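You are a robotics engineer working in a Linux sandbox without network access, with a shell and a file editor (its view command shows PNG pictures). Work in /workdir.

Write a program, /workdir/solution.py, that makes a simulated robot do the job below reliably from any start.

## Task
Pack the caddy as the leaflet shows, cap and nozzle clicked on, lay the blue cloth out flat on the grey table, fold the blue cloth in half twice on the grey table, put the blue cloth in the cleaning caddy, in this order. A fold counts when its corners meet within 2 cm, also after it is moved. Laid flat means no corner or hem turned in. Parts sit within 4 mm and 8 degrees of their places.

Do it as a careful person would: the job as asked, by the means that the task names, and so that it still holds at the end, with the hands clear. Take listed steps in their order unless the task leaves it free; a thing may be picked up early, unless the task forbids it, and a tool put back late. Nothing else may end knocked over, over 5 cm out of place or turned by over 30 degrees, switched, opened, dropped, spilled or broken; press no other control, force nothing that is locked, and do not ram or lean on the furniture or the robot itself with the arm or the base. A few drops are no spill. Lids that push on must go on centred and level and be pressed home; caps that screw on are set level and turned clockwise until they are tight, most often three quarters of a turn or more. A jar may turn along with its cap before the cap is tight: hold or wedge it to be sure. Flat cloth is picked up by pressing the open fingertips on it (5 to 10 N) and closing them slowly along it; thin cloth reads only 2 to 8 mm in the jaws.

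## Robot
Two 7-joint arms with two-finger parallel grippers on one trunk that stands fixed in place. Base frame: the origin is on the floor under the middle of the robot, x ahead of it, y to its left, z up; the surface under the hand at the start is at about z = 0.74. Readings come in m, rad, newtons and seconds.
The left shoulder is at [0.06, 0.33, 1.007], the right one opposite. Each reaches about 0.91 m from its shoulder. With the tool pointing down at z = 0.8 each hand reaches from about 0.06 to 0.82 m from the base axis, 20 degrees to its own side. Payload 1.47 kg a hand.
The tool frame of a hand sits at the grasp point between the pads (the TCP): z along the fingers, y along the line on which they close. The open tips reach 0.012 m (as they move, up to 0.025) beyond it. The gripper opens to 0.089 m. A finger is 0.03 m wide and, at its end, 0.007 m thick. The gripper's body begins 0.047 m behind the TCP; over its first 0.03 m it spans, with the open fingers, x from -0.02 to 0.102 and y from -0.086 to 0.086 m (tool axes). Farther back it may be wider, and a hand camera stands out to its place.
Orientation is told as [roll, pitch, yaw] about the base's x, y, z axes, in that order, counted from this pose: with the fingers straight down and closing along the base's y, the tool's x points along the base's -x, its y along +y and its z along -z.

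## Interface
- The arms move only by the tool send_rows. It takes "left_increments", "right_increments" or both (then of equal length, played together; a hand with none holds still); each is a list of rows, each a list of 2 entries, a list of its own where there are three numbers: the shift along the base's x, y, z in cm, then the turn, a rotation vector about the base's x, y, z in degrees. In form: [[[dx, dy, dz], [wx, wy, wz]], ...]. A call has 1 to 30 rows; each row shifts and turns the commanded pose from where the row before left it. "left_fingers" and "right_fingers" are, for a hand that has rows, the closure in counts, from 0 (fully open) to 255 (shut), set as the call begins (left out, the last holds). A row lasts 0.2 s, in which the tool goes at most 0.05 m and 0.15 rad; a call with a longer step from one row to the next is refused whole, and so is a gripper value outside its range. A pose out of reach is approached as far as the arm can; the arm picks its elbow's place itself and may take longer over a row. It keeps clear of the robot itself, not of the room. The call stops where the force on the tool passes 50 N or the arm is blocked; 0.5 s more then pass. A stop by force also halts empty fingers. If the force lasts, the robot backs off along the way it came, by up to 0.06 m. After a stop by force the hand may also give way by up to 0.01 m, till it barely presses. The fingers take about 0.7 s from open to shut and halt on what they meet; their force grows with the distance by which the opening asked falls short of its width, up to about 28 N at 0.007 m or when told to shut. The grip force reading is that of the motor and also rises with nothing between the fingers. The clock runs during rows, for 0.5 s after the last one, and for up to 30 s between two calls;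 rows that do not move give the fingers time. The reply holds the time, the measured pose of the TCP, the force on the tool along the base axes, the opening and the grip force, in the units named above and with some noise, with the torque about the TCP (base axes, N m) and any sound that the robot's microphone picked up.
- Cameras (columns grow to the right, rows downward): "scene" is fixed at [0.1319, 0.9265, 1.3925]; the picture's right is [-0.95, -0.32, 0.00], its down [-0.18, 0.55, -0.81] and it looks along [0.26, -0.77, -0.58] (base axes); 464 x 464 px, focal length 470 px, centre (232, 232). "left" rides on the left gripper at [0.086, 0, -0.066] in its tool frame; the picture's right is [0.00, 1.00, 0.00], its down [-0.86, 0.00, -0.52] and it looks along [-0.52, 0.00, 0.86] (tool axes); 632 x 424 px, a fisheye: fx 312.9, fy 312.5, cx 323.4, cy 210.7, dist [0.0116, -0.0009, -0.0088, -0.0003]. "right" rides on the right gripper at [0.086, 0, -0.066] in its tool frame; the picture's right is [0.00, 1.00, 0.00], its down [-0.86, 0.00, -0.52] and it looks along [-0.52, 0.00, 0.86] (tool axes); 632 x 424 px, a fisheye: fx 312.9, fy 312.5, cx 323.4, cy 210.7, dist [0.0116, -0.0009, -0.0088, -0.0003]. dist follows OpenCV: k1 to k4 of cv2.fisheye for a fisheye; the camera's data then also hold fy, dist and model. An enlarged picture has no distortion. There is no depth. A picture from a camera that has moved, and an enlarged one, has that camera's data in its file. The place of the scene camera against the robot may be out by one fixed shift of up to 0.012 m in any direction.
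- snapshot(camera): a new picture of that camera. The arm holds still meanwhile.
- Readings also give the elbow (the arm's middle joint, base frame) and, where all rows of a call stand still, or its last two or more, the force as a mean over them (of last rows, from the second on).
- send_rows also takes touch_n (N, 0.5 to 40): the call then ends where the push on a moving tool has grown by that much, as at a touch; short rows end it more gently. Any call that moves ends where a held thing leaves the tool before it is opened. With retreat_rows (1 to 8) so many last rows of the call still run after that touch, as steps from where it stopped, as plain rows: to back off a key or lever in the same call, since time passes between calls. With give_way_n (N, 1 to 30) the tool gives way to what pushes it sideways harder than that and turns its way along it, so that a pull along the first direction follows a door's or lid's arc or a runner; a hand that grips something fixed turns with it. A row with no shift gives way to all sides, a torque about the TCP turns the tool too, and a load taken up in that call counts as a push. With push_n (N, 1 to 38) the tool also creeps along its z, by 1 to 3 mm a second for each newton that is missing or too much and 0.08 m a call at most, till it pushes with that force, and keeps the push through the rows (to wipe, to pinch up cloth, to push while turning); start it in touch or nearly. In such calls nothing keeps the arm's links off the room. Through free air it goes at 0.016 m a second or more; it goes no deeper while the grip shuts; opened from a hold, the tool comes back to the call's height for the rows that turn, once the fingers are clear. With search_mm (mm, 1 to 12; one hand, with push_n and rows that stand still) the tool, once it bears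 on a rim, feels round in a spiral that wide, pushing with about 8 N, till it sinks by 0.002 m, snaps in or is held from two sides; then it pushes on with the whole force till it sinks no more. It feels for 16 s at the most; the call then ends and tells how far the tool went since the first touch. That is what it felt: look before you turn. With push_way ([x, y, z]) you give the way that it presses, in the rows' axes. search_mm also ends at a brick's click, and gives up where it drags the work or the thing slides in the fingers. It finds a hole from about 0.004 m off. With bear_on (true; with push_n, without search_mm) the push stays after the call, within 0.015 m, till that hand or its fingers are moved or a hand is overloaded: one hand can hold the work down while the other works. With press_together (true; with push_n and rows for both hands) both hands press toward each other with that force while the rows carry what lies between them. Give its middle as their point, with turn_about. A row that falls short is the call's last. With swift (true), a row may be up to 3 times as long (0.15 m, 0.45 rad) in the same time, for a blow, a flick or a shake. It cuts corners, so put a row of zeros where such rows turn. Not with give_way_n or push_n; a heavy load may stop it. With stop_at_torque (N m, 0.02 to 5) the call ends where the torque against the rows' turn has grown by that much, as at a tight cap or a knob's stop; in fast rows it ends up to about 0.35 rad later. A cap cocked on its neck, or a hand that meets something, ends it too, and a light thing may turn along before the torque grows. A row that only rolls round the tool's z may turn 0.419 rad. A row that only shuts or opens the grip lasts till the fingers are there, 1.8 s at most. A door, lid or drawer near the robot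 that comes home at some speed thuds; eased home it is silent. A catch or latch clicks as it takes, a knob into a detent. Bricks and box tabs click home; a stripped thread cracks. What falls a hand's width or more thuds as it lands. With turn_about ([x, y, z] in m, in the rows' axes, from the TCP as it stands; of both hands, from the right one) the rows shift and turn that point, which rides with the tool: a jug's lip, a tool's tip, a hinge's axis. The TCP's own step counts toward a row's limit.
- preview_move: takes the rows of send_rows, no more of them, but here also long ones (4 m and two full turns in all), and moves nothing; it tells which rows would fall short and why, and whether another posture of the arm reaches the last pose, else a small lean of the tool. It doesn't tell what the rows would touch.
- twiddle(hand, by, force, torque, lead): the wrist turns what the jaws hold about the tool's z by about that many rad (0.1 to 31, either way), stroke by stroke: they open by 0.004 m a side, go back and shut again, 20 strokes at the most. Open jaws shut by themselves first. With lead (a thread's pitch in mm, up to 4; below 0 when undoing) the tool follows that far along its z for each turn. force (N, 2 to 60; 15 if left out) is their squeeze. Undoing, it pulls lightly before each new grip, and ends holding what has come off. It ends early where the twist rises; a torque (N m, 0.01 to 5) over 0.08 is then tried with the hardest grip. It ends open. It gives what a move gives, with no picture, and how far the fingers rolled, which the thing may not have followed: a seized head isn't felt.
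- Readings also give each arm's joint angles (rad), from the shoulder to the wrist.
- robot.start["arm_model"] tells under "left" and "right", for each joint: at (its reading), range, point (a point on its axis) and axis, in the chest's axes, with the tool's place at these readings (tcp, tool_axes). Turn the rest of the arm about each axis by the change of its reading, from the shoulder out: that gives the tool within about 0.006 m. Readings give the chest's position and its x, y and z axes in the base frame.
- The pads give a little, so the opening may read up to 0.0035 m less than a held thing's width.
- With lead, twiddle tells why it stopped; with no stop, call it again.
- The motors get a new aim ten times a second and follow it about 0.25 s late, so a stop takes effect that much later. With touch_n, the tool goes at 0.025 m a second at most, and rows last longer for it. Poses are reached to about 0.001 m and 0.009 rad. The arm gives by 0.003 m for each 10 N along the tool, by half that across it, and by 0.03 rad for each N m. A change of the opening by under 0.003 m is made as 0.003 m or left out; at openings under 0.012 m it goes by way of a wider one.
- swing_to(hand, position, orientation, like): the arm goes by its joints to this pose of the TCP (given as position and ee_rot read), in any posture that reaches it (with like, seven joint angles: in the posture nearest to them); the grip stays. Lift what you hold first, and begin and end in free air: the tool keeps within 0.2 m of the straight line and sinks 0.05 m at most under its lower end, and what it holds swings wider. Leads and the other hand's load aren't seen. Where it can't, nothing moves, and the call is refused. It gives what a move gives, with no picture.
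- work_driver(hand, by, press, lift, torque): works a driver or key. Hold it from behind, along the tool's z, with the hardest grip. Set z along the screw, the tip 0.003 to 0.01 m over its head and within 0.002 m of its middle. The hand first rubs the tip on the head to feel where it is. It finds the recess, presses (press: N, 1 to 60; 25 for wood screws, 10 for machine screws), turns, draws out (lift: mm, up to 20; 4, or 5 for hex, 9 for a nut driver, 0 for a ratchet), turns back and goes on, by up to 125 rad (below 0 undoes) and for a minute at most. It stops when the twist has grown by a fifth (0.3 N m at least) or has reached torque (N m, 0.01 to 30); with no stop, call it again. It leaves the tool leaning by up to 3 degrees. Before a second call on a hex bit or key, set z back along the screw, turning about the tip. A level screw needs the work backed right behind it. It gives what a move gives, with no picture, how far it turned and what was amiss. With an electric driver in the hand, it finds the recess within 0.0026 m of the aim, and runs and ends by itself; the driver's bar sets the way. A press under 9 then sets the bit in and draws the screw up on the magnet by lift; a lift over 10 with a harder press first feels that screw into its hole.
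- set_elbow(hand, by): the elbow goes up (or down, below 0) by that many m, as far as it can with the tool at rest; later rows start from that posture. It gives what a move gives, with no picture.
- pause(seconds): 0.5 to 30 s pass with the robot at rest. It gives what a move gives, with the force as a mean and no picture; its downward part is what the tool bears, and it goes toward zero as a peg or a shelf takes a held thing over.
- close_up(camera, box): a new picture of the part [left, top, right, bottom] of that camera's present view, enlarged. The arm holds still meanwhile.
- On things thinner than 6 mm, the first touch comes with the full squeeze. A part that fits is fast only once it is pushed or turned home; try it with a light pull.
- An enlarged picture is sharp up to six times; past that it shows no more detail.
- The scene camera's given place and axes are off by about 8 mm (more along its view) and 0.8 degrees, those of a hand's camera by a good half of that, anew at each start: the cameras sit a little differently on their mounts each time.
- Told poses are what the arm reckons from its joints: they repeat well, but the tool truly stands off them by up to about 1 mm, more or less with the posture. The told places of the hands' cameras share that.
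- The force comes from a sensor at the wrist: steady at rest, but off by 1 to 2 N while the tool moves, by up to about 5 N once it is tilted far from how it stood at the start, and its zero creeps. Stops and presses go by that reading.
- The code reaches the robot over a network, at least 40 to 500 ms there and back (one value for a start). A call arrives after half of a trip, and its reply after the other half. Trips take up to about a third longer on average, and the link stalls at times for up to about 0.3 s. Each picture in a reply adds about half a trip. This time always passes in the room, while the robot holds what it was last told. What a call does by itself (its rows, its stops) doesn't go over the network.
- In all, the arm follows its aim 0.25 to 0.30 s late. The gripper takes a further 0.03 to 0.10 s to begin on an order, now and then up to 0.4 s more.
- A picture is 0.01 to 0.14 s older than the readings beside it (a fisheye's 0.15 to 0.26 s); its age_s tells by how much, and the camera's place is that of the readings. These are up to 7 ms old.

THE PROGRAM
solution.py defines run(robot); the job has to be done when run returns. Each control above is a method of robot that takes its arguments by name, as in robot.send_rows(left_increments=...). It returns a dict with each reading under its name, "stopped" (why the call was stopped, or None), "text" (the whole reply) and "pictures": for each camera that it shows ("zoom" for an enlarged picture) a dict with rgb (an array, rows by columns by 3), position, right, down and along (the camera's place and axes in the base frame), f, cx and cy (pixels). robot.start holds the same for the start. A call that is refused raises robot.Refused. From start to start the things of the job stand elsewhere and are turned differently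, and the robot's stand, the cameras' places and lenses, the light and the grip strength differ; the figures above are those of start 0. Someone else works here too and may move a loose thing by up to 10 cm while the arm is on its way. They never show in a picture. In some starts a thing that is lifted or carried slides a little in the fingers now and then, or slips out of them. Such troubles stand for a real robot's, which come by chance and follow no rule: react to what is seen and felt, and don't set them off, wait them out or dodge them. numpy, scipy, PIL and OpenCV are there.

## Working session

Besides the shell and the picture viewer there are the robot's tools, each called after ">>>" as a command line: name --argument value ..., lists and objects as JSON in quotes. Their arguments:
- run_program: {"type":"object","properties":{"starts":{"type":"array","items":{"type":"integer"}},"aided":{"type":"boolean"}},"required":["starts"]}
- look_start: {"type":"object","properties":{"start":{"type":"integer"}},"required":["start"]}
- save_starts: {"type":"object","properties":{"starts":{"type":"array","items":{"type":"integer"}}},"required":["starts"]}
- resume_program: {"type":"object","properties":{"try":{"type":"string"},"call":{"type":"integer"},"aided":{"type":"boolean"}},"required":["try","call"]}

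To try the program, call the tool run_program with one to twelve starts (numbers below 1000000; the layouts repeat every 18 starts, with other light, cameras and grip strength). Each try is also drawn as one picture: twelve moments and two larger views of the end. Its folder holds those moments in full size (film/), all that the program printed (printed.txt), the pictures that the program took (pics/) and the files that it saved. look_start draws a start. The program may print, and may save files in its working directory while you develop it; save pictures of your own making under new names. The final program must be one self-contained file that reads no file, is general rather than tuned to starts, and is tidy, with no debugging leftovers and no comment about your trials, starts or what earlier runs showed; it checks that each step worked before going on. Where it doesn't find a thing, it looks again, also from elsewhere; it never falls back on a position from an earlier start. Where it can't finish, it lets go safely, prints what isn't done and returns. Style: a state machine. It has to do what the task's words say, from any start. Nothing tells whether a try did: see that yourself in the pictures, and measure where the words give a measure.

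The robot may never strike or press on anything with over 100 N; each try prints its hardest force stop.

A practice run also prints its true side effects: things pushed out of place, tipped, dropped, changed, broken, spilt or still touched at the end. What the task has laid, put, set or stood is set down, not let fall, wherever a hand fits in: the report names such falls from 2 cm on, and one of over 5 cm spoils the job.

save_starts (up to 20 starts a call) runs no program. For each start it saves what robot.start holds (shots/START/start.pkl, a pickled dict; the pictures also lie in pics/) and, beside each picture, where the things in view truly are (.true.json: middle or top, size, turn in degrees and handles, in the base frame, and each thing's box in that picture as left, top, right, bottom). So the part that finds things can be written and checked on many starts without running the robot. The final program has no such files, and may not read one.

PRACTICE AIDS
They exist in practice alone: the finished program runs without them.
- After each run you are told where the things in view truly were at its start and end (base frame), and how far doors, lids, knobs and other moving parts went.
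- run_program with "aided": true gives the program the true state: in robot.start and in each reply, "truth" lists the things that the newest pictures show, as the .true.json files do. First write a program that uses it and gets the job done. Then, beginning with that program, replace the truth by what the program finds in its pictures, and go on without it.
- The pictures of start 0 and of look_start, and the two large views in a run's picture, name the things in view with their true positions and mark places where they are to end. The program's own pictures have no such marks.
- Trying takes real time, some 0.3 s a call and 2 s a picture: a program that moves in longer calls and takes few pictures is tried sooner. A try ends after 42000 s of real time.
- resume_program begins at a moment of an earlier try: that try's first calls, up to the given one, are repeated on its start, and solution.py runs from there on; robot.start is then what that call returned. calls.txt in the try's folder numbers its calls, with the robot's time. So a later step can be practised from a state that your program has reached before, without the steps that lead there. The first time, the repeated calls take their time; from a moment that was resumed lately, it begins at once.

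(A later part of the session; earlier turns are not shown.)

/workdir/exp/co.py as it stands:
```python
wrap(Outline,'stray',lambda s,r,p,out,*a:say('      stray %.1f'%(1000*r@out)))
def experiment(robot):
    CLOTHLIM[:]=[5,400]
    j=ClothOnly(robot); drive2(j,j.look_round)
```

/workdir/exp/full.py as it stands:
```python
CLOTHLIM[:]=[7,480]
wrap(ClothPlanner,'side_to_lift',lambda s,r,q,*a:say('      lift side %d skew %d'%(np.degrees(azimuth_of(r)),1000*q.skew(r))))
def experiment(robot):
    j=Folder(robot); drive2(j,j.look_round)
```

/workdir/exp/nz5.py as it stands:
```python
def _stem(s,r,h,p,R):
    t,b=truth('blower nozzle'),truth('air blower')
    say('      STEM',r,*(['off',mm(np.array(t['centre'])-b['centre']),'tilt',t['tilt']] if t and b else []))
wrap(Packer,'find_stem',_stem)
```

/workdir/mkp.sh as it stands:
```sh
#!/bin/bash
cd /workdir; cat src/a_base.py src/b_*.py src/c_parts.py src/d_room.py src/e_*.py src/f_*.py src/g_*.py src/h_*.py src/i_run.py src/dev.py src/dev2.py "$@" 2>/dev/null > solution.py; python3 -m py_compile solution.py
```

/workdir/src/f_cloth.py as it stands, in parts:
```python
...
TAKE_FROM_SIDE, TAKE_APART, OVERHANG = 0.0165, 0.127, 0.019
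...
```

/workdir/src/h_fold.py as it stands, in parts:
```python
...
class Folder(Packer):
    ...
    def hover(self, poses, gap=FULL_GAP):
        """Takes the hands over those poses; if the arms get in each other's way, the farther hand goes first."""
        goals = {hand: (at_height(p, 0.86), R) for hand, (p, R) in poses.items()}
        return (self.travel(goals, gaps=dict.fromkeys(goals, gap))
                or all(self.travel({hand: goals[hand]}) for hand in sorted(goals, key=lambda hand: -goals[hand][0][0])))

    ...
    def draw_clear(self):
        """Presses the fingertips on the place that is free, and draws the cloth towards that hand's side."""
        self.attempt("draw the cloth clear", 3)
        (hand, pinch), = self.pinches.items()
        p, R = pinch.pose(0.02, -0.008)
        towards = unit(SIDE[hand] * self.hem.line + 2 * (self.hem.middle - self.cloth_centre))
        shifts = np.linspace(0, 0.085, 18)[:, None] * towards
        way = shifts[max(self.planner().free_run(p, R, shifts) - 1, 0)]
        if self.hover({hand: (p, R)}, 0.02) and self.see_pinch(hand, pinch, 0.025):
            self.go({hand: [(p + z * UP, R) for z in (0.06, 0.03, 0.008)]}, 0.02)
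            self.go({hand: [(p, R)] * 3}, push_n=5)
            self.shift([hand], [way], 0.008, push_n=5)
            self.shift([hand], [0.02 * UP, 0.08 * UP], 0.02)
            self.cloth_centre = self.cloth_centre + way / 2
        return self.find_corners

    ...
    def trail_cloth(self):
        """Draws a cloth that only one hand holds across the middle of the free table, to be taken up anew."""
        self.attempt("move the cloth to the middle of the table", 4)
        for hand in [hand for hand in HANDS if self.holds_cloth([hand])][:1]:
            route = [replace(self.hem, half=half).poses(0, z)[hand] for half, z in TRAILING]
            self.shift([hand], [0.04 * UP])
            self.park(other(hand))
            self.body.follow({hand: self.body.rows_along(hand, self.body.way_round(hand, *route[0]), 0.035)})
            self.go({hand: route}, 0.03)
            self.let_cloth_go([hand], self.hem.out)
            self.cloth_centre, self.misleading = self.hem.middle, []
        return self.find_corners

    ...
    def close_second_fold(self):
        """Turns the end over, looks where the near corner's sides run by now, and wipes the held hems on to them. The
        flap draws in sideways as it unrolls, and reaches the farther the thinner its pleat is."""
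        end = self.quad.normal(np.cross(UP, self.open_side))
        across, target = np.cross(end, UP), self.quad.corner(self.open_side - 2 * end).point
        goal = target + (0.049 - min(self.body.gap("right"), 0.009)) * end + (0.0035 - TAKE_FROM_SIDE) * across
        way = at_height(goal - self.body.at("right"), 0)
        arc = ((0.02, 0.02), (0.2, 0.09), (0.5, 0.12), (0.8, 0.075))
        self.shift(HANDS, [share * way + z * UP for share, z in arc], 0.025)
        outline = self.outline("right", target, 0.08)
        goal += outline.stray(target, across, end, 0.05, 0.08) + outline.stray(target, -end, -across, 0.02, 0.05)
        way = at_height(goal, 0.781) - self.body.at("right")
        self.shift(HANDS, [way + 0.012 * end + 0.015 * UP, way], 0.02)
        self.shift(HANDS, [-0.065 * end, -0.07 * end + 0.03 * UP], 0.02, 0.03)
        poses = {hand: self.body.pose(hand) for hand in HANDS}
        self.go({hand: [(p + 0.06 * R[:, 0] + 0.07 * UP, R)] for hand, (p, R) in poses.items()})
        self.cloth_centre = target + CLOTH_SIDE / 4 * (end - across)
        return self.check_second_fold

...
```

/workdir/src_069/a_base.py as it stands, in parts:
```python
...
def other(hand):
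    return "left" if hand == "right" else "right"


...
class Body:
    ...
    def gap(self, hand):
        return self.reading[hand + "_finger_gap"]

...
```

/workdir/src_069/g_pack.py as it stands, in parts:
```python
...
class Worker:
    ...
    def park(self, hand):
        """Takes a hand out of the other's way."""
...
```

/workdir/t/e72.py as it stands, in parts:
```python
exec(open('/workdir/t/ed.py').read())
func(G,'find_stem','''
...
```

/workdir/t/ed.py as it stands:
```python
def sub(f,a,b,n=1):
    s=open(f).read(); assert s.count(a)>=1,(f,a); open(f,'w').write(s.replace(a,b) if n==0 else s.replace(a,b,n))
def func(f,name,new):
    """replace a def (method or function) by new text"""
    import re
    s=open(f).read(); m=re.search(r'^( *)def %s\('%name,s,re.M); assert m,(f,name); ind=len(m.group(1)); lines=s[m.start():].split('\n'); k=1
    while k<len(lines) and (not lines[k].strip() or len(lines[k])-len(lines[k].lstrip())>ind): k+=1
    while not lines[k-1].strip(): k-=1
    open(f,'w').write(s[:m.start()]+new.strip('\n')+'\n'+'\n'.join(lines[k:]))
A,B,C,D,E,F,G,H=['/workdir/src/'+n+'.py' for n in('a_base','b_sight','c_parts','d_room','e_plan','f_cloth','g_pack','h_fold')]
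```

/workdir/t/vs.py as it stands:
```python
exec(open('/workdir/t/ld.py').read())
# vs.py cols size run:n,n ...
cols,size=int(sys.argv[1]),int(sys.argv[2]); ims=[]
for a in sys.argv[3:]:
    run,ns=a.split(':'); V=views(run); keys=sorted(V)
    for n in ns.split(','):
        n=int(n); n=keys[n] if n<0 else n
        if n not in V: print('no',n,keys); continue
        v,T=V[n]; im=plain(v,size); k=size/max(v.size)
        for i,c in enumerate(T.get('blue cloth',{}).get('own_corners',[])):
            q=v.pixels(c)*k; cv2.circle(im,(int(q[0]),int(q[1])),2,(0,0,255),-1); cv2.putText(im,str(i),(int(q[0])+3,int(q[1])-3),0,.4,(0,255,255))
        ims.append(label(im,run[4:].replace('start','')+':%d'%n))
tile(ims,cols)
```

```bash
cd /workdir && cat > /tmp/e3.py <<'EOF'
exec(open('/workdir/t/ed.py').read())
sub(H,'(0.049 - min(self.body.gap("right"), 0.009)) * end + (0.0035 - TAKE_FROM_SIDE) * across','(0.0475 - min(self.body.gap("right"), 0.009)) * end + (0.001 - TAKE_FROM_SIDE) * across')
sub(H,'''wipes the held hems on to them. The
        flap draws in sideways as it unrolls, and reaches the farther the thinner its pleat is."""''','''wipes the held hems on to them.
        The thinner the pleat, the farther the flap reaches once it has unrolled."""''')
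sub(H,'''        if self.hover({hand: (p, R)}, 0.02) and self.see_pinch''','''        self.park(other(hand))
        if self.hover({hand: (p, R)}, 0.02) and self.see_pinch''')
EOF
python3 /tmp/e3.py; echo "wrap(Outline,'stray',lambda s,r,p,out,*a:say('      stray %.1f'%(1000*r@out)))" >> exp/c1.py; sed -i 1d exp/co.py; sed -i 's/CLOTHLIM\[:\]=\[7,480\]/CLOTHLIM[:]=[9,600]/; /side_to_lift/d' exp/full.py; ./mkp.sh exp/c1.py exp/nz5.py exp/full.py
```

```text
(no output)
```

>>> run_program --starts '[210,166,226,227,228,229,230,231,232,233,234,242]' --aided true

```text
start 210: the program ran to its end; ended at 507 s after 250 calls; force stops 0; side effects: none; picture: runs/071_start210/film.png
truly, at the start (base frame, m): cleaning caddy middle [0.446, -0.427, 0.755], turned 46.0 degrees; screen spray middle [0.567, 0.428, 0.759], turned 169.0 degrees; keyboard brush middle [0.512, 0.303, 0.802], turned -100.0 degrees; air blower middle [0.731, 0.195, 0.766], turned 20.0 degrees; spray cap middle [0.648, 0.318, 0.773], turned -69.0 degrees; blower nozzle middle [0.424, 0.266, 0.746], turned -140.0 degrees; blue cloth middle [0.493, -0.031, 0.763], its own corners [[0.51, 0.071, 0.741], [0.452, -0.034, 0.741], [0.469, -0.177, 0.741], [0.566, 0.043, 0.747]], 26% lying open; grey table top [0.595, -0.085, 0.74], turned 90.0 degrees; cleaning caddy top [0.472, -0.452, 0.745], turned 46.0 degrees; parts board middle [0.512, 0.303, 0.753], turned -100.0 degrees
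truly, at the end (base frame, m): cleaning caddy middle [0.446, -0.427, 0.755], turned 46.0 degrees; screen spray middle [0.301, -0.407, 0.798], turned -39.0 degrees; keyboard brush middle [0.361, -0.346, 0.802], turned -130.0 degrees; air blower middle [0.42, -0.284, 0.792], turned -81.0 degrees; spray cap middle [0.301, -0.407, 0.843], turned -169.0 degrees; blower nozzle middle [0.42, -0.282, 0.854], turned 58.0 degrees; blue cloth middle [0.483, -0.457, 0.749], its own corners [[0.6, -0.445, 0.748], [0.6, -0.451, 0.758], [0.597, -0.448, 0.762], [0.601, -0.444, 0.746]], 27% lying open; grey table top [0.595, -0.085, 0.74], turned 90.0 degrees; cleaning caddy top [0.472, -0.452, 0.745], turned 46.0 degrees; blue plug middle [0.482, -0.879, 0.746], turned 0.0 degrees
truly, parts that move: cardboard file low inner wall turns from 90 (shut) to 0 (open) degrees: -0 at the start, -0 to -0 on the way, -0 at the end
5 packed 5 done t=507 open 0.27 top 23 SPREAD xy 7 3d 16 [[1, 2, 2], [1, -4, 12],

start 166: the program ran to its end; ended at 698 s after 294 calls; force stops 0; side effects: none; picture: runs/071_start166/film.png
truly, at the start (base frame, m): cleaning caddy middle [0.435, -0.289, 0.755], turned 151.0 degrees; screen spray middle [0.458, 0.396, 0.811], turned -94.0 degrees; keyboard brush middle [0.396, 0.401, 0.802], turned -94.0 degrees; air blower middle [0.52, 0.287, 0.766], turned 3.0 degrees; spray cap middle [0.224, 0.464, 0.754], turned -156.0 degrees; blower nozzle middle [0.409, 0.352, 0.746], turned -78.0 degrees; blue cloth middle [0.41, 0.029, 0.763], its own corners [[0.447, 0.132, 0.741], [0.374, 0.061, 0.741], [0.345, -0.113, 0.741], [0.52, 0.069, 0.742]], 26% lying open; grey table top [0.595, 0.015, 0.74], turned 90.0 degrees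; cleaning caddy top [0.452, -0.257, 0.745], turned 151.0 degrees; parts board middle [0.396, 0.401, 0.753], turned -94.0 degrees
truly, at the end (base frame, m): cleaning caddy middle [0.436, -0.292, 0.755], turned 152.0 degrees; screen spray middle [0.456, -0.435, 0.798], turned 133.0 degrees; keyboard brush middle [0.381, -0.396, 0.802], turned 66.0 degrees; air blower middle [0.306, -0.355, 0.792], turned 33.0 degrees; spray cap middle [0.456, -0.435, 0.843], turned -145.0 degrees; blower nozzle middle [0.307, -0.355, 0.853], turned 120.0 degrees; blue cloth middle [0.462, -0.25, 0.749], its own corners [[0.579, -0.226, 0.748], [0.58, -0.228, 0.757], [0.576, -0.229, 0.757], [0.575, -0.226, 0.746]], 26% lying open; grey table top [0.595, 0.015, 0.74], turned 90.0 degrees; cleaning caddy top [0.453, -0.26, 0.745], turned 152.0 degrees; parts board middle [0.399, 0.422, 0.753], turned -96.0 degrees; blue plug middle [0.482, -0.779, 0.746], turned 0.0 degrees; blue plug middle [0.534, -0.787, 0.746], turned 0.0 degrees
5 packed 5 done t=698 open 0.26 top 22 SPREAD xy 5 3d 12 [[2, 1, 2], [3, -1, 11],

start 226: the program ran to its end; ended at 601 s after 298 calls; force stops 0; side effects: none; picture: runs/071_start226/film.png
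truly, at the start (base frame, m): cleaning caddy middle [0.448, -0.497, 0.755], turned 4.0 degrees; screen spray middle [0.3, 0.389, 0.758], turned -108.0 degrees; keyboard brush middle [0.518, 0.302, 0.802], turned -108.0 degrees; air blower middle [0.626, 0.145, 0.766], turned 155.0 degrees; spray cap middle [0.469, 0.416, 0.755], turned 111.0 degrees; blower nozzle middle [0.536, 0.235, 0.746], turned 39.0 degrees; blue cloth middle [0.441, 0.042, 0.761], its own corners [[0.474, 0.15, 0.741], [0.4, 0.071, 0.741], [0.377, -0.086, 0.741], [0.559, 0.046, 0.745]], 24% lying open; grey table top [0.595, -0.085, 0.74], turned 90.0 degrees; cleaning caddy top [0.45, -0.533, 0.745], turned 4.0 degrees; parts board middle [0.518, 0.302, 0.753], turned -108.0 degrees
truly, at the end (base frame, m): cleaning caddy middle [0.448, -0.497, 0.755], turned 4.0 degrees; screen spray middle [0.356, -0.386, 0.798], turned 66.0 degrees; keyboard brush middle [0.441, -0.379, 0.802], turned 117.0 degrees; air blower middle [0.525, -0.374, 0.792], turned 119.0 degrees; spray cap middle [0.356, -0.386, 0.843], turned 52.0 degrees; blower nozzle middle [0.525, -0.374, 0.853], turned 74.0 degrees; blue cloth middle [0.456, -0.548, 0.749], its own corners [[0.549, -0.621, 0.75], [0.548, -0.621, 0.755], [0.547, -0.616, 0.762], [0.548, -0.622, 0.746]], 26% lying open; grey table top [0.595, -0.085, 0.74], turned 90.0 degrees; cleaning caddy top [0.45, -0.533, 0.745], turned 4.0 degrees; blue plug middle [0.482, -0.879, 0.746], turned 0.0 degrees
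truly, parts that move: cardboard file low outer wall turns from 90 (shut) to 0 (open) degrees: 0 at the start, 0 to 0 on the way, 0 at the end; cardboard file low wall top turns from 90 (shut) to 0 (open) degrees: -0 at the start, -0 to -0 on the way, -0 at the end; cardboard file low inner wall turns from 90 (shut) to 0 (open) degrees: -0 at the start, -0 to -0 on the way, -0 at the end
5 packed 5 done t=601 open 0.26 top 22 SPREAD xy 6 3d 17 [[1, -1, 4], [0, -1, 9],

start 227: the program ran to its end; ended at 579 s after 237 calls; force stops 0; side effects: none; picture: runs/071_start227/film.png
truly, at the start (base frame, m): cleaning caddy middle [0.45, -0.466, 0.755], turned -26.0 degrees; screen spray middle [0.576, 0.209, 0.758], turned 9.0 degrees; keyboard brush middle [0.425, 0.297, 0.802], turned -81.0 degrees; air blower middle [0.523, 0.431, 0.766], turned 2.0 degrees; spray cap middle [0.256, 0.221, 0.754], turned -57.0 degrees; blower nozzle middle [0.334, 0.277, 0.764], turned 93.0 degrees; blue cloth middle [0.369, -0.01, 0.761], its own corners [[0.395, 0.085, 0.741], [0.307, 0.003, 0.741], [0.332, -0.136, 0.741], [0.456, 0.043, 0.741]], 25% lying open; grey table top [0.595, -0.085, 0.74], turned 90.0 degrees; cleaning caddy top [0.434, -0.498, 0.745], turned -26.0 degrees; parts board middle [0.425, 0.297, 0.753], turned -81.0 degrees
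truly, at the end (base frame, m): cleaning caddy middle [0.45, -0.466, 0.755], turned -26.0 degrees; screen spray middle [0.426, -0.323, 0.798], turned 48.0 degrees; keyboard brush middle [0.503, -0.361, 0.802], turned -111.0 degrees; air blower middle [0.578, -0.399, 0.792], turned -60.0 degrees; spray cap middle [0.426, -0.323, 0.843], turned -95.0 degrees; blower nozzle middle [0.578, -0.399, 0.853], turned -91.0 degrees; blue cloth middle [0.441, -0.512, 0.748], its own corners [[0.47, -0.626, 0.747], [0.47, -0.622, 0.755], [0.475, -0.621, 0.76], [0.473, -0.623, 0.746]], 26% lying open; grey table top [0.595, -0.085, 0.74], turned 90.0 degrees; cleaning caddy top [0.434, -0.498, 0.745], turned -26.0 degrees; blue plug middle [0.482, -0.879, 0.746], turned 0.0 degrees
truly, parts that move: cardboard file first side turns from 90 (shut) to 0 (open) degrees: -0 at the start, -0 to -0 on the way, -0 at the end; cardboard file second side turns from 90 (shut) to 0 (open) degrees: -0 at the start, -0 to -0 on the way, -0 at the end; cardboard file first side tall ear turns from 90 (shut) to 0 (open) degrees: 0 at the start, 0 to 0 on the way, 0 at the end; cardboard file first side low ear turns from 90 (shut) to 0 (open) degrees: 0 at the start, 0 to 0 on the way, 0 at the end; cardboard file low outer wall turns from 90 (shut) to 0 (open) degrees: 0 at the start, 0 to 0 on the way, 0 at the end; cardboard file second side low ear turns from 90 (shut) to 0 (open) degrees: 0 at the start, 0 to 0 on the way, 0 at the end; cardboard file tall outer wall turns from 90 (shut) to 0 (open) degrees: 0 at the start, 0 to 0 on the way, 0 at the end; cardboard file second side tall ear turns from 90 (shut) to 0 (open) degrees: 0 at the start, 0 to 0 on the way, 0 at the end
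5 packed 5 done t=578 open 0.26 top 20 SPREAD xy 7 3d 14 [[-2, -3, 1], [-2, 1, 9],

start 228: the program ran to its end; ended at 557 s after 254 calls; force stops 0; side effects: none; picture: runs/071_start228/film.png
truly, at the start (base frame, m): cleaning caddy middle [0.446, -0.427, 0.755], turned 46.0 degrees; screen spray middle [0.567, 0.428, 0.759], turned 169.0 degrees; keyboard brush middle [0.512, 0.303, 0.802], turned -100.0 degrees; air blower middle [0.731, 0.195, 0.766], turned 20.0 degrees; spray cap middle [0.648, 0.318, 0.773], turned -69.0 degrees; blower nozzle middle [0.424, 0.266, 0.746], turned -140.0 degrees; blue cloth middle [0.493, -0.031, 0.763], its own corners [[0.51, 0.071, 0.741], [0.452, -0.034, 0.741], [0.469, -0.177, 0.741], [0.566, 0.043, 0.747]], 26% lying open; grey table top [0.595, -0.085, 0.74], turned 90.0 degrees; cleaning caddy top [0.472, -0.452, 0.745], turned 46.0 degrees; parts board middle [0.512, 0.303, 0.753], turned -100.0 degrees
truly, at the end (base frame, m): cleaning caddy middle [0.446, -0.427, 0.755], turned 46.0 degrees; screen spray middle [0.303, -0.408, 0.798], turned 48.0 degrees; keyboard brush middle [0.361, -0.346, 0.802], turned -145.0 degrees; air blower middle [0.42, -0.284, 0.792], turned -82.0 degrees; spray cap middle [0.303, -0.408, 0.843], turned -100.0 degrees; blower nozzle middle [0.42, -0.284, 0.853], turned 59.0 degrees; blue cloth middle [0.49, -0.461, 0.749], its own corners [[0.607, -0.447, 0.747], [0.606, -0.452, 0.756], [0.604, -0.45, 0.758], [0.607, -0.445, 0.746]], 27% lying open; grey table top [0.595, -0.085, 0.74], turned 90.0 degrees; cleaning caddy top [0.472, -0.452, 0.745], turned 46.0 degrees; blue plug middle [0.482, -0.879, 0.746], turned 0.0 degrees
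truly, parts that move: cardboard file low inner wall turns from 90 (shut) to 0 (open) degrees: -0 at the start, -0 to -0 on the way, -0 at the end; cardboard file low wall top turns from 90 (shut) to 0 (open) degrees: -0 at the start, -0 to -0 on the way, -0 at the end; cardboard file low outer wall turns from 90 (shut) to 0 (open) degrees: 0 at the start, 0 to 0 on the way, 0 at the end
5 packed 5 done t=557 open 0.27 top 24 SPREAD xy 7 3d 13 [[1, 2, 1], [0, -4, 10],

start 229: the program ran to its end; ended at 629 s after 258 calls; force stops 0; side effects: none; picture: runs/071_start229/film.png
truly, at the start (base frame, m): cleaning caddy middle [0.453, -0.346, 0.755], turned 119.0 degrees; screen spray middle [0.36, 0.147, 0.759], turned 4.0 degrees; keyboard brush middle [0.382, 0.275, 0.802], turned -84.0 degrees; air blower middle [0.533, 0.298, 0.805], turned -96.0 degrees; spray cap middle [0.454, 0.306, 0.773], turned -95.0 degrees; blower nozzle middle [0.348, 0.271, 0.764], turned 99.0 degrees; blue cloth middle [0.392, -0.056, 0.763], its own corners [[0.403, 0.055, 0.741], [0.338, -0.037, 0.741], [0.352, -0.171, 0.741], [0.481, 0.006, 0.741]], 23% lying open; grey table top [0.595, -0.085, 0.74], turned 90.0 degrees; cleaning caddy top [0.484, -0.329, 0.745], turned 119.0 degrees; parts board middle [0.382, 0.275, 0.753], turned -84.0 degrees
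truly, at the end (base frame, m): cleaning caddy middle [0.453, -0.339, 0.755], turned 118.0 degrees; screen spray middle [0.389, -0.47, 0.798], turned 172.0 degrees; keyboard brush middle [0.35, -0.395, 0.802], turned -54.0 degrees; air blower middle [0.31, -0.319, 0.792], turned -135.0 degrees; spray cap middle [0.389, -0.47, 0.843], turned -142.0 degrees; blower nozzle middle [0.31, -0.319, 0.853], turned 21.0 degrees; blue cloth middle [0.5, -0.312, 0.749], its own corners [[0.606, -0.364, 0.75], [0.609, -0.364, 0.757], [0.607, -0.358, 0.759], [0.601, -0.368, 0.746]], 27% lying open; grey table top [0.595, -0.085, 0.74], turned 90.0 degrees; cleaning caddy top [0.485, -0.322, 0.745], turned 118.0 degrees; blue plug middle [0.482, -0.879, 0.746], turned 0.0 degrees
truly, parts that move: cardboard file low inner wall turns from 90 (shut) to 0 (open) degrees: -0 at the start, -0 to -0 on the way, -0 at the end
5 packed 5 done t=629 open 0.27 top 21 SPREAD xy 11 3d 17 [[0, -1, 4], [3, -1, 11]

start 230: the program ran to its end; ended at 593 s after 297 calls; force stops 0; side effects: cc cloth is still touched; picture: runs/071_start230/film.png
truly, at the start (base frame, m): cleaning caddy middle [0.457, -0.304, 0.755], turned 121.0 degrees; screen spray middle [0.438, 0.257, 0.758], turned 174.0 degrees; keyboard brush middle [0.421, 0.372, 0.802], turned -98.0 degrees; air blower middle [0.562, 0.317, 0.805], turned -147.0 degrees; spray cap middle [0.478, 0.438, 0.754], turned 126.0 degrees; blower nozzle middle [0.553, 0.422, 0.746], turned 152.0 degrees; blue cloth middle [0.391, 0.142, 0.757], its own corners [[0.431, 0.231, 0.741], [0.338, 0.173, 0.741], [0.301, 0.052, 0.741], [0.519, 0.174, 0.744]], 29% lying open; grey table top [0.595, 0.015,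 0.74], turned 90.0 degrees; cleaning caddy top [0.488, -0.285, 0.745], turned 121.0 degrees; parts board middle [0.421, 0.372, 0.753], turned -98.0 degrees
truly, at the end (base frame, m): cleaning caddy middle [0.457, -0.304, 0.755], turned 120.0 degrees; screen spray middle [0.398, -0.436, 0.798], turned 158.0 degrees; keyboard brush middle [0.356, -0.364, 0.802], turned -143.0 degrees; air blower middle [0.312, -0.29, 0.792], turned 154.0 degrees; spray cap middle [0.398, -0.436, 0.843], turned 144.0 degrees; blower nozzle middle [0.312, -0.29, 0.853], turned -60.0 degrees; blue cloth middle [0.559, 0.119, 0.749], its own corners [[0.397, 0.038, 0.743], [0.612, -0.069, 0.749], [0.463, 0.2, 0.743], [0.475, 0.227, 0.75]], 43% lying open; grey table top [0.595, 0.015, 0.74], turned 90.0 degrees; cleaning caddy top [0.488, -0.286, 0.745], turned 120.0 degrees; parts board middle [0.421, 0.372, 0.753], turned -98.0 degrees; caddy leaflet middle [0.856, 0.046, 0.873], turned -94.0 degrees
GIVEUP could not lay the cloth flat
5 packed 1 done t=593 open 0.43 top 47 C [[397, 38, 3], [612, -69, 8], [463, 200,

start 231: the program ran to its end; ended at 541 s after 210 calls; force stops 0; side effects: none; picture: runs/071_start231/film.png
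truly, at the start (base frame, m): cleaning caddy middle [0.44, -0.427, 0.755], turned -82.0 degrees; screen spray middle [0.369, 0.281, 0.811], turned -76.0 degrees; keyboard brush middle [0.488, 0.251, 0.802], turned -96.0 degrees; air blower middle [0.643, 0.229, 0.805], turned 50.0 degrees; spray cap middle [0.438, 0.325, 0.754], turned 174.0 degrees; blower nozzle middle [0.42, 0.223, 0.764], turned -133.0 degrees; blue cloth middle [0.462, 0.008, 0.76], its own corners [[0.506, 0.095, 0.741], [0.416, 0.042, 0.741], [0.382, -0.106, 0.741], [0.585, 0.013, 0.744]], 27% lying open; grey table top [0.595, -0.085, 0.74], turned 90.0 degrees; cleaning caddy top [0.404, -0.432, 0.745], turned -82.0 degrees; parts board middle [0.488, 0.251, 0.753], turned -96.0 degrees
truly, at the end (base frame, m): cleaning caddy middle [0.439, -0.417, 0.755], turned -82.0 degrees; screen spray middle [0.545, -0.318, 0.798], turned -137.0 degrees; keyboard brush middle [0.557, -0.401, 0.802], turned 18.0 degrees; air blower middle [0.567, -0.485, 0.792], turned 50.0 degrees; spray cap middle [0.545, -0.318, 0.843], turned 74.0 degrees; blower nozzle middle [0.567, -0.485, 0.853], turned -104.0 degrees; blue cloth middle [0.386, -0.42, 0.748], its own corners [[0.306, -0.331, 0.748], [0.306, -0.331, 0.76], [0.302, -0.339, 0.758], [0.304, -0.333, 0.746]], 26% lying open; grey table top [0.595, -0.085, 0.74], turned 90.0 degrees; cleaning caddy top [0.404, -0.421, 0.745], turned -82.0 degrees; blue plug middle [0.482, -0.879, 0.746], turned 0.0 degrees
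truly, parts that move: cardboard file first side low ear turns from 90 (shut) to 0 (open) degrees: 0 at the start, 0 to 0 on the way, 0 at the end; cardboard file first side turns from 90 (shut) to 0 (open) degrees: -0 at the start, -0 to -0 on the way, -0 at the end; cardboard file low outer wall turns from 90 (shut) to 0 (open) degrees: 0 at the start, 0 to 0 on the way, 0 at the end; cardboard file low wall top turns from 90 (shut) to 0 (open) degrees: -0 at the start, -0 to -0 on the way, -0 at the end; cardboard file second side turns from 90 (shut) to 0 (open) degrees: -0 at the start, -0 to -0 on the way, -0 at the end; cardboard file second side low ear turns from 90 (shut) to 0 (open) degrees: 0 at the start, 0 to 0 on the way, 0 at the end; cardboard file low inner wall turns from 90 (shut) to 0 (open) degrees: -0 at the start, -0 to -0 on the way, -0 at the end
5 packed 5 done t=540 open 0.26 top 21 SPREAD xy 8 3d 14 [[2, 3, 2], [2, 3, 14], [

start 232: the program ran to its end; ended at 500 s after 237 calls; force stops 0; side effects: none; picture: runs/071_start232/film.png
truly, at the start (base frame, m): cleaning caddy middle [0.447, -0.447, 0.755], turned 39.0 degrees; screen spray middle [0.449, 0.298, 0.811], turned -95.0 degrees; keyboard brush middle [0.387, 0.304, 0.802], turned -95.0 degrees; air blower middle [0.243, 0.428, 0.766], turned -8.0 degrees; spray cap middle [0.255, 0.278, 0.773], turned 152.0 degrees; blower nozzle middle [0.344, 0.345, 0.764], turned 89.0 degrees; blue cloth middle [0.454, -0.088, 0.761], its own corners [[0.472, 0.016, 0.741], [0.422, -0.083, 0.741], [0.406, -0.22, 0.741], [0.557, -0.029, 0.742]], 27% lying open; grey table top [0.595, -0.085, 0.74], turned 90.0 degrees; cleaning caddy top [0.469, -0.475,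 0.745], turned 39.0 degrees; parts board middle [0.387, 0.304, 0.753], turned -95.0 degrees
truly, at the end (base frame, m): cleaning caddy middle [0.447, -0.447, 0.755], turned 39.0 degrees; screen spray middle [0.307, -0.407, 0.798], turned -65.0 degrees; keyboard brush middle [0.374, -0.355, 0.802], turned -129.0 degrees; air blower middle [0.44, -0.302, 0.792], turned 117.0 degrees; spray cap middle [0.307, -0.407, 0.843], turned 77.0 degrees; blower nozzle middle [0.442, -0.301, 0.854], turned -39.0 degrees; blue cloth middle [0.484, -0.475, 0.748], its own corners [[0.602, -0.491, 0.748], [0.601, -0.495, 0.756], [0.599, -0.49, 0.759], [0.601, -0.491, 0.746]], 27% lying open; grey table top [0.595, -0.085, 0.74], turned 90.0 degrees; cleaning caddy top [0.469, -0.475, 0.745], turned 39.0 degrees; blue plug middle [0.482, -0.879, 0.746], turned 0.0 degrees
5 packed 5 done t=500 open 0.27 top 20 SPREAD xy 5 3d 13 [[1, 1, 2], [0, -3, 10],

start 233: the program ran to its end; ended at 477 s after 220 calls; force stops 0; side effects: none; picture: runs/071_start233/film.png
truly, at the start (base frame, m): cleaning caddy middle [0.434, -0.47, 0.755], turned 94.0 degrees; screen spray middle [0.387, 0.133, 0.758], turned -3.0 degrees; keyboard brush middle [0.375, 0.266, 0.802], turned -92.0 degrees; air blower middle [0.487, 0.373, 0.766], turned 166.0 degrees; spray cap middle [0.472, 0.245, 0.773], turned 160.0 degrees; blower nozzle middle [0.396, 0.301, 0.764], turned -120.0 degrees; blue cloth middle [0.444, -0.077, 0.762], its own corners [[0.463, 0.032, 0.741], [0.378, -0.065, 0.741], [0.396, -0.206, 0.741], [0.536, -0.009, 0.742]], 27% lying open; grey table top [0.595, -0.085, 0.74], turned 90.0 degrees; cleaning caddy top [0.47, -0.467, 0.745], turned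 94.0 degrees; parts board middle [0.375, 0.266, 0.753], turned -92.0 degrees
truly, at the end (base frame, m): cleaning caddy middle [0.434, -0.47, 0.755], turned 93.0 degrees; screen spray middle [0.32, -0.561, 0.798], turned -106.0 degrees; keyboard brush middle [0.316, -0.476, 0.802], turned -92.0 degrees; air blower middle [0.312, -0.391, 0.792], turned -62.0 degrees; spray cap middle [0.32, -0.561, 0.843], turned 70.0 degrees; blower nozzle middle [0.312, -0.391, 0.853], turned 137.0 degrees; blue cloth middle [0.495, -0.483, 0.748], its own corners [[0.574, -0.573, 0.747], [0.575, -0.57, 0.756], [0.579, -0.564, 0.756], [0.576, -0.568, 0.746]], 27% lying open; grey table top [0.595, -0.085, 0.74], turned 90.0 degrees; cleaning caddy top [0.47, -0.467, 0.745], turned 93.0 degrees; blue plug middle [0.482, -0.88, 0.746], turned 0.0 degrees
truly, parts that move: cardboard file low wall top turns from 90 (shut) to 0 (open) degrees: -0 at the start, -0 to -0 on the way, -0 at the end; cardboard file low inner wall turns from 90 (shut) to 0 (open) degrees: -0 at the start, -0 to -0 on the way, -0 at the end
5 packed 5 done t=476 open 0.27 top 22 SPREAD xy 10 3d 13 [[-2, -4, 1], [-1, -1, 1

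start 234: the program ran to its end; ended at 510 s after 219 calls; force stops 0; side effects: none; picture: runs/071_start234/film.png
truly, at the start (base frame, m): cleaning caddy middle [0.472, -0.429, 0.755], turned 90.0 degrees; screen spray middle [0.522, 0.172, 0.758], turned -156.0 degrees; keyboard brush middle [0.402, 0.252, 0.802], turned -66.0 degrees; air blower middle [0.544, 0.315, 0.805], turned 124.0 degrees; spray cap middle [0.347, 0.208, 0.773], turned 173.0 degrees; blower nozzle middle [0.436, 0.308, 0.764], turned -93.0 degrees; blue cloth middle [0.446, -0.007, 0.761], its own corners [[0.474, 0.104, 0.741], [0.386, -0.002, 0.741], [0.39, -0.12, 0.741], [0.54, 0.032, 0.744]], 24% lying open; grey table top [0.595, -0.085, 0.74], turned 90.0 degrees; cleaning caddy top [0.508, -0.429, 0.745], turned 90.0 degrees; parts board middle [0.402, 0.252, 0.753], turned -66.0 degrees; caddy leaflet middle [0.837, -0.078, 0.873], turned -96.0 degrees
truly, at the end (base frame, m): cleaning caddy middle [0.472, -0.429, 0.755], turned 90.0 degrees; screen spray middle [0.352, -0.512, 0.798], turned 180.0 degrees; keyboard brush middle [0.354, -0.427, 0.802], turned -34.0 degrees; air blower middle [0.355, -0.343, 0.792], turned 78.0 degrees; spray cap middle [0.352, -0.512, 0.843], turned 34.0 degrees; blower nozzle middle [0.355, -0.343, 0.853], turned 29.0 degrees; blue cloth middle [0.526, -0.428, 0.749], its own corners [[0.59, -0.528, 0.748], [0.59, -0.528, 0.759], [0.595, -0.521, 0.76], [0.592, -0.52, 0.746]], 26% lying open; grey table top [0.595, -0.085, 0.74], turned 90.0 degrees; cleaning caddy top [0.508, -0.429, 0.745], turned 90.0 degrees; blue plug middle [0.482, -0.879, 0.746], turned 0.0 degrees
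truly, parts that move: cardboard file low inner wall turns from 90 (shut) to 0 (open) degrees: -0 at the start, -0 to -0 on the way, -0 at the end
5 packed 5 done t=510 open 0.26 top 21 SPREAD xy 8 3d 15 [[-2, -4, 2], [-2, -4, 13

start 242: the program ran to its end; ended at 550 s after 249 calls; force stops 0; side effects: none; picture: runs/071_start242/film.png
truly, at the start (base frame, m): cleaning caddy middle [0.445, -0.357, 0.755], turned -143.0 degrees; screen spray middle [0.314, 0.271, 0.811], turned -145.0 degrees; keyboard brush middle [0.392, 0.246, 0.802], turned -106.0 degrees; air blower middle [0.61, 0.161, 0.766], turned 86.0 degrees; spray cap middle [0.421, 0.339, 0.755], turned -103.0 degrees; blower nozzle middle [0.265, 0.3, 0.764], turned 166.0 degrees; blue cloth middle [0.444, -0.012, 0.759], its own corners [[0.477, 0.078, 0.741], [0.372, 0.005, 0.741], [0.369, -0.109, 0.741], [0.568, 0.027, 0.746]], 28% lying open; grey table top [0.595, -0.085, 0.74], turned 90.0 degrees; cleaning caddy top [0.423, -0.328, 0.745], turned -143.0 degrees; parts board middle [0.392, 0.246, 0.753], turned -106.0 degrees
truly, at the end (base frame, m): cleaning caddy middle [0.445, -0.357, 0.755], turned -143.0 degrees; screen spray middle [0.584, -0.401, 0.798], turned 143.0 degrees; keyboard brush middle [0.517, -0.452, 0.802], turned -165.0 degrees; air blower middle [0.449, -0.503, 0.792], turned 2.0 degrees; spray cap middle [0.584, -0.401, 0.843], turned -156.0 degrees; blower nozzle middle [0.449, -0.503, 0.853], turned -78.0 degrees; blue cloth middle [0.411, -0.323, 0.749], its own corners [[0.295, -0.308, 0.748], [0.292, -0.311, 0.757], [0.295, -0.311, 0.758], [0.294, -0.31, 0.746]], 27% lying open; grey table top [0.595, -0.085, 0.74],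 turned 90.0 degrees; cleaning caddy top [0.423, -0.329, 0.745], turned -143.0 degrees; blue plug middle [0.482, -0.879, 0.746], turned 0.0 degrees
5 packed 5 done t=550 open 0.27 top 22 SPREAD xy 4 3d 12 [[1, 2, 2], [-2, -1, 11],
```

```bash
cd /workdir; python3 t/cs.py 071; grep -v "confirm\|slab" runs/071_start230/log.txt | sed -n '/AFTER_PACKING/,$p' | sed 's/ real=[0-9]*//; s/gaps [0-9.]* [0-9.]* //' | grep -v "holds\|STOP" | cut -c1-190
```

```text
071_166 . T L221 . T L307 F1[4 0 -2|0 1 -2] g6.8/6.8 F2(10,12) END(5,12)
071_210 . T L242 . T L322 F1[2 1 -1|3 -4 -2] g6.4/7.6 F2(8,13) END(7,16)
071_226 . T L316 F1[5 4 -3|5 -3 -2] F1[6 4 -3|4 -3 -2] F1[5 4 -3|4 -2 -2] g7.6/12.8 F2(7,11) F2(7,11) END(6,17)
071_227 . T L245 F1[6 4 0|6 -5 -2] g7.2/7.5 F2(8,16) END(7,14)
071_228 . T L242 . T L321 F1[3 -3 -1|1 -6 -2] g7.5/7.3 F2(9,14) END(7,13)
071_229 . T L327 F1[-3 12 -2|1 0 -2] g8.4/8.1 F2(13,19) END(11,17)
071_230 . T TR . T L274 . T L193 . T L179 . T L217 . T L290 . T L228 . T
071_231 . T L311 F1[2 3 -1|2 -6 -2] g10.1/8.5 F2(8,15) END(8,14)
071_232 . D . T L328 F1[1 1 -1|3 -5 -2] g10.0/8.3 F2(6,16) END(5,13)
071_233 . T L319 F1[3 5 0|1 -6 -2] g6.4/8.0 F2(8,14) END(10,13)
071_234 . T L255 F1[5 5 0|2 -7 -2] g6.4/6.4 F2(8,15) END(8,15)
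071_242 . . T L317 F1[5 1 -1|1 0 -1] g6.7/8.4 F2(9,15) END(4,12)
#133 t=270 AFTER_PACKING apart 468 open 0.29 top 64 C [[431, 231, 1], [338, 173, 1], [301, 52, 1], [519, 174, 4]]
#133 t=270 FIND_CORNERS apart 468 open 0.29 top 64 C [[431, 231, 1], [338, 173, 1], [301, 52, 1], [519, 174, 4]]
      choose take_hem [('l', 'C3[0 1] s0.58', ''), ('r', 'C2[ 0 -1] s0.74', '')] out 0 [460  90] #138 top 0.68/1 C3 C2; 0.46/1 C3 --; 0.44/1 C3 --;
#138 t=277 TAKE_HEM apart 299 open 0.29 top 64 C [[431, 231, 1], [338, 173, 1], [301, 52, 1], [519, 174, 4]]
      pinch left C3[0 3] s0.22 #140
      pinch right C2[ 1 -1] s0.17 #141
#144 t=294 HANG_CLOTH apart 207 open 0.28 top 57 C [[432, 231, 1], [339, 174, 1], [314, 38, 1], [511, 172, 1]]
#145 t=299 TRAIL_CLOTH apart 273 open 0.17 top 355 C [[182, 268, 32], [303, 197, 1], [166, 241, 83], [234, 241, 343]]
#150 t=316 FIND_CORNERS apart 944 open 0.35 top 55 C [[412, 73, 1], [493, -24, 1], [369, 53, 1], [501, 261, 20]]
      choose take_hem [('r', '-- s0.19', ''), ('l', '-- s0.59', 'P')] out 0 [460  90] #155 top 0.34/1 -- --; 0.32/1 -- --; 0.32/1 -- --;
#155 t=322 TAKE_HEM apart 299 open 0.35 top 55 C [[412, 73, 1], [493, -24, 1], [369, 53, 1], [501, 261, 20]]
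      square -- s-2.47 blunt 3 55 C [[412, 73, 1], [493, -24, 1], [369, 53, 1], [501, 261, 20]] #157
      pinch right -- s-2.47 #157
      pinch left -- s-0.42 #158
#161 t=337 HANG_CLOTH apart 223 open 0.33 top 42 C [[411, 73, 1], [505, -33, 1], [369, 46, 1], [514, 258, 20]]
#163 t=343 DRAW_OUT apart 274 open 0.15 top 373 C [[251, 154, 127], [220, -41, 280], [218, 75, 177], [220, 283, 237]]
#165 t=349 CHECK_FLAT apart 270 open 0.44 top 33 C [[419, 139, 3], [572, -67, 2], [440, 32, 1], [543, 312, 1]]
      quad None #170
#170 t=355 FIND_CORNERS apart 427 open 0.44 top 33 C [[419, 139, 3], [572, -67, 2], [440, 32, 1], [543, 312, 1]]
      choose take_hem [('r', 'C1[-1 -1] s0.33', ''), ('l', '-- s0.59', 'P')] out 0 [460  90] #175 top 0.35/1 -- C1; 0.35/1 -- C1; 0.35/1 -- C1;
#175 t=359 TAKE_HEM apart 299 open 0.44 top 33 C [[419, 139, 3], [572, -67, 2], [440, 32, 1], [543, 312, 1]]
      pinch right C1[ 0 -1] s-0.14 #177
      pinch left -- s0.20 #183
#186 t=381 HANG_CLOTH apart 167 open 0.40 top 39 C [[435, 145, 2], [562, -91, 2], [446, 28, 1], [586, 295, 1]]
#188 t=386 BRUSH_OUT apart 196 open 0.13 top 373 MISS 69 53 [-37 -45  37] [  8  52 -12]
#190 t=394 DRAW_OUT apart 193 open 0.13 top 378 MISS 71 57 [-42 -45  37] [-11  56  -9]
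#192 t=400 CHECK_FLAT apart 196 open 0.32 top 53 MISS 64 68 [ -4 -64   7] [-41  55   0]
      quad len [254 270 143 223] dents [ 6 52 27 22] tips [25 70 20 30] ['--', '--', 'C2[  8 -17]', '--'] #197
#197 t=406 FIND_CORNERS apart 395 open 0.32 top 54 MISS 65 68 [ -4 -65   7] [-41  55   0]
      choose take_hem [('r', 'C1[0 0] s0.88', ''), ('l', '-- s0.48', 'P')] out 0 [460  90] #202 top 0.45/1 -- C1; 0.43/1 -- C1; 0.42/1 -- C1;
#202 t=409 TAKE_HEM apart 299 open 0.32 top 54 MISS 65 68 [ -4 -65   7] [-41  55   0]
      pinch right C1[2 0] s0.80 #204
      pinch left -- s-0.76 #205
#208 t=421 HANG_CLOTH apart 152 open 0.30 top 48 MISS 64 48 [  8 -64   6] [-28  40   0]
#210 t=426 DRAW_OUT apart 179 open 0.15 top 395 C [[229, 132, 110], [220, -17, 352], [205, 110, 202], [240, 255, 107]]
#212 t=432 CHECK_FLAT apart 179 open 0.31 top 54 C [[398, 89, 2], [584, -35, 2], [475, 23, 11], [470, 194, 1]]
      quad len [199 235 124 316] dents [ 6 23  6 59] tips [62 25 47 59] ['--', 'C0[ -1 -25]', '--', '--'] #217
#217 t=438 FIND_CORNERS apart 412 open 0.31 top 54 C [[398, 89, 2], [584, -35, 2], [475, 23, 11], [470, 194, 1]]
      choose take_hem [('l', '-- s0.02', ''), ('r', '-- s0.31', 'P')] out 0 [460  90] #222 top 0.34/-1 C3 C0; 0.32/-1 -- --; 0.31/-1 -- C0;
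#222 t=441 TAKE_HEM apart 299 open 0.31 top 54 C [[398, 89, 2], [584, -35, 2], [475, 23, 11], [470, 194, 1]]
      pinch left -- s-0.55 #224
      pinch right -- s-0.26 #225
#228 t=456 HANG_CLOTH apart 195 open 0.30 top 38 C [[402, 98, 2], [583, -29, 2], [482, 21, 1], [459, 203, 3]]
#230 t=461 BRUSH_OUT apart 220 open 0.13 top 376 C [[216, 35, 90], [262, -71, 222], [219, 71, 226], [239, 199, 262]]
#232 t=469 DRAW_OUT apart 217 open 0.12 top 381 C [[209, 87, 92], [267, -29, 230], [218, 119, 229], [243, 245, 265]]
#234 t=475 CHECK_FLAT apart 217 open 0.41 top 42 C [[375, 78, 3], [514, -43, 4], [470, 129, 29], [588, 192, 1]]
      quad len [102 305 284 275] dents [13 25  9 77] tips [29 20 29 82] ['--', '--', '--', '--'] #239
#239 t=481 FIND_CORNERS apart 425 open 0.41 top 42 C [[375, 78, 3], [514, -43, 4], [470, 129, 29], [588, 192, 1]]
      choose take_hem [('r', 'C1[0 0] s0.50', ''), ('l', '-- s0.58', 'P')] out 0 [460  90] #244 top 0.40/1 -- C1; 0.39/1 -- C1; 0.39/1 -- C1;
#244 t=485 TAKE_HEM apart 301 open 0.41 top 42 C [[375, 78, 3], [514, -43, 4], [470, 129, 29], [588, 192, 1]]
      pinch right C1[0 0] s0.65 #246
      pinch left -- s0.15 #247
#250 t=502 HANG_CLOTH apart 192 open 0.40 top 42 C [[381, 88, 3], [512, -27, 3], [484, 142, 25], [600, 191, 1]]
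#252 t=508 DRAW_OUT apart 290 open 0.17 top 375 C [[228, 110, 108], [226, -71, 354], [204, 211, 207], [180, 276, 200]]
#254 t=515 CHECK_FLAT apart 287 open 0.46 top 43 C [[388, 93, 2], [593, -30, 17], [477, 223, 5], [507, 314, 29]]
      quad len [140 266 309 280] dents [ 8 12  5 11] tips [ 2 28 14 18] ['--', '--', 'C0[-11   6]', '--'] #259
#259 t=521 FIND_CORNERS apart 456 open 0.46 top 43 C [[388, 93, 2], [593, -30, 17], [477, 223, 5], [508, 314, 29]]
      choose take_hem [('r', '-- s0.03', ''), ('l', '-- s0.58', 'P')] out 0 [460  90] #264 top 0.37/-1 -- C0; 0.35/-1 C0 --; 0.35/-1 C2 C0;
#264 t=525 TAKE_HEM apart 299 open 0.46 top 43 C [[388, 93, 2], [593, -30, 17], [477, 223, 5], [508, 314, 29]]
      pinch right -- s-0.59 #266
      pinch left -- s-0.82 #272
#275 t=548 HANG_CLOTH apart 216 open 0.45 top 45 C [[404, 88, 2], [593, -65, 1], [500, 208, 3], [537, 302, 13]]
#277 t=554 BRUSH_OUT apart 232 open 0.13 top 383 C [[214, 93, 118], [210, -52, 325], [218, 242, 204], [177, 233, 209]]
#279 t=562 DRAW_OUT apart 228 open 0.13 top 385 C [[214, 58, 118], [210, -92, 324], [223, 205, 207], [173, 185, 214]]
#281 t=568 CHECK_FLAT apart 229 open 0.45 top 42 C [[387, 42, 3], [583, -79, 10], [452, 197, 9], [453, 222, 4]]
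      quad len [171 234 278 297] dents [ 6 14  8  6] tips [ 8 23  8 11] ['--', '--', 'C0[9 3]', '--'] #286
#286 t=575 FIND_CORNERS apart 408 open 0.45 top 42 C [[387, 42, 3], [583, -79, 10], [452, 197, 9], [453, 222, 4]]
      choose take_hem [('l', '-- s0.10', ''), ('r', '-- s0.53', 'P')] out 0 [460  95] #291 top 0.36/-1 C2 C0; 0.33/-1 C0 --; 0.32/-1 C0 --;
#291 t=578 TAKE_HEM apart 299 open 0.45 top 42 C [[387, 42, 3], [583, -79, 10], [452, 197, 9], [453, 222, 4]]
      pinch left -- s-1.00 #293
      pinch right -- s0.19 #294
#297 t=593 HANG_CLOTH apart 212 open 0.43 top 47 C [[397, 38, 3], [612, -69, 8], [463, 200, 3], [475, 227, 10]]
GIVEUP could not lay the cloth flat
```

```bash
cd /workdir && grep -A3 "#141\|#144 " runs/071_start230/log.txt | cut -c1-200 | head; python3 t/vs.py 4 380 071_start230:137,140,141,154,174,201,221,243,263,290; grep -n "holds" runs/071_start230/log.txt | head -8
```

```text
      pinch right C2[ 1 -1] s0.17 #141
      holds [('l', 2.4, 0.7671)]
      holds [('r', 1.6, 0.7669)]
#144 t=294 real=395 HANG_CLOTH gaps 2.4 1.6 apart 207 open 0.28 top 57 C [[432, 231, 1], [339, 174, 1], [314, 38, 1], [511, 172, 1]]
      holds [('l', 2.4, 1.114), ('r', 0.0, 1.1143)]
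      holds [('l', 2.4, 1.114), ('r', 0.0, 1.1143)]
#145 t=299 real=413 TRAIL_CLOTH gaps 2.4 0.0 apart 273 open 0.17 top 355 C [[182, 268, 32], [303, 197, 1], [166, 241, 83], [234, 241, 343]]
139:      holds [('l', 88.8, 1.046)]
140:      holds [('r', 88.8, 1.0458)]
143:      holds [('l', 2.4, 0.7671)]
144:      holds [('r', 1.6, 0.7669)]
146:      holds [('l', 2.4, 1.114), ('r', 0.0, 1.1143)]
147:      holds [('l', 2.4, 1.114), ('r', 0.0, 1.1143)]
149:      holds [('l', 2.4, 1.114)]
150:      holds [('r', 0.0, 1.1143)]
```

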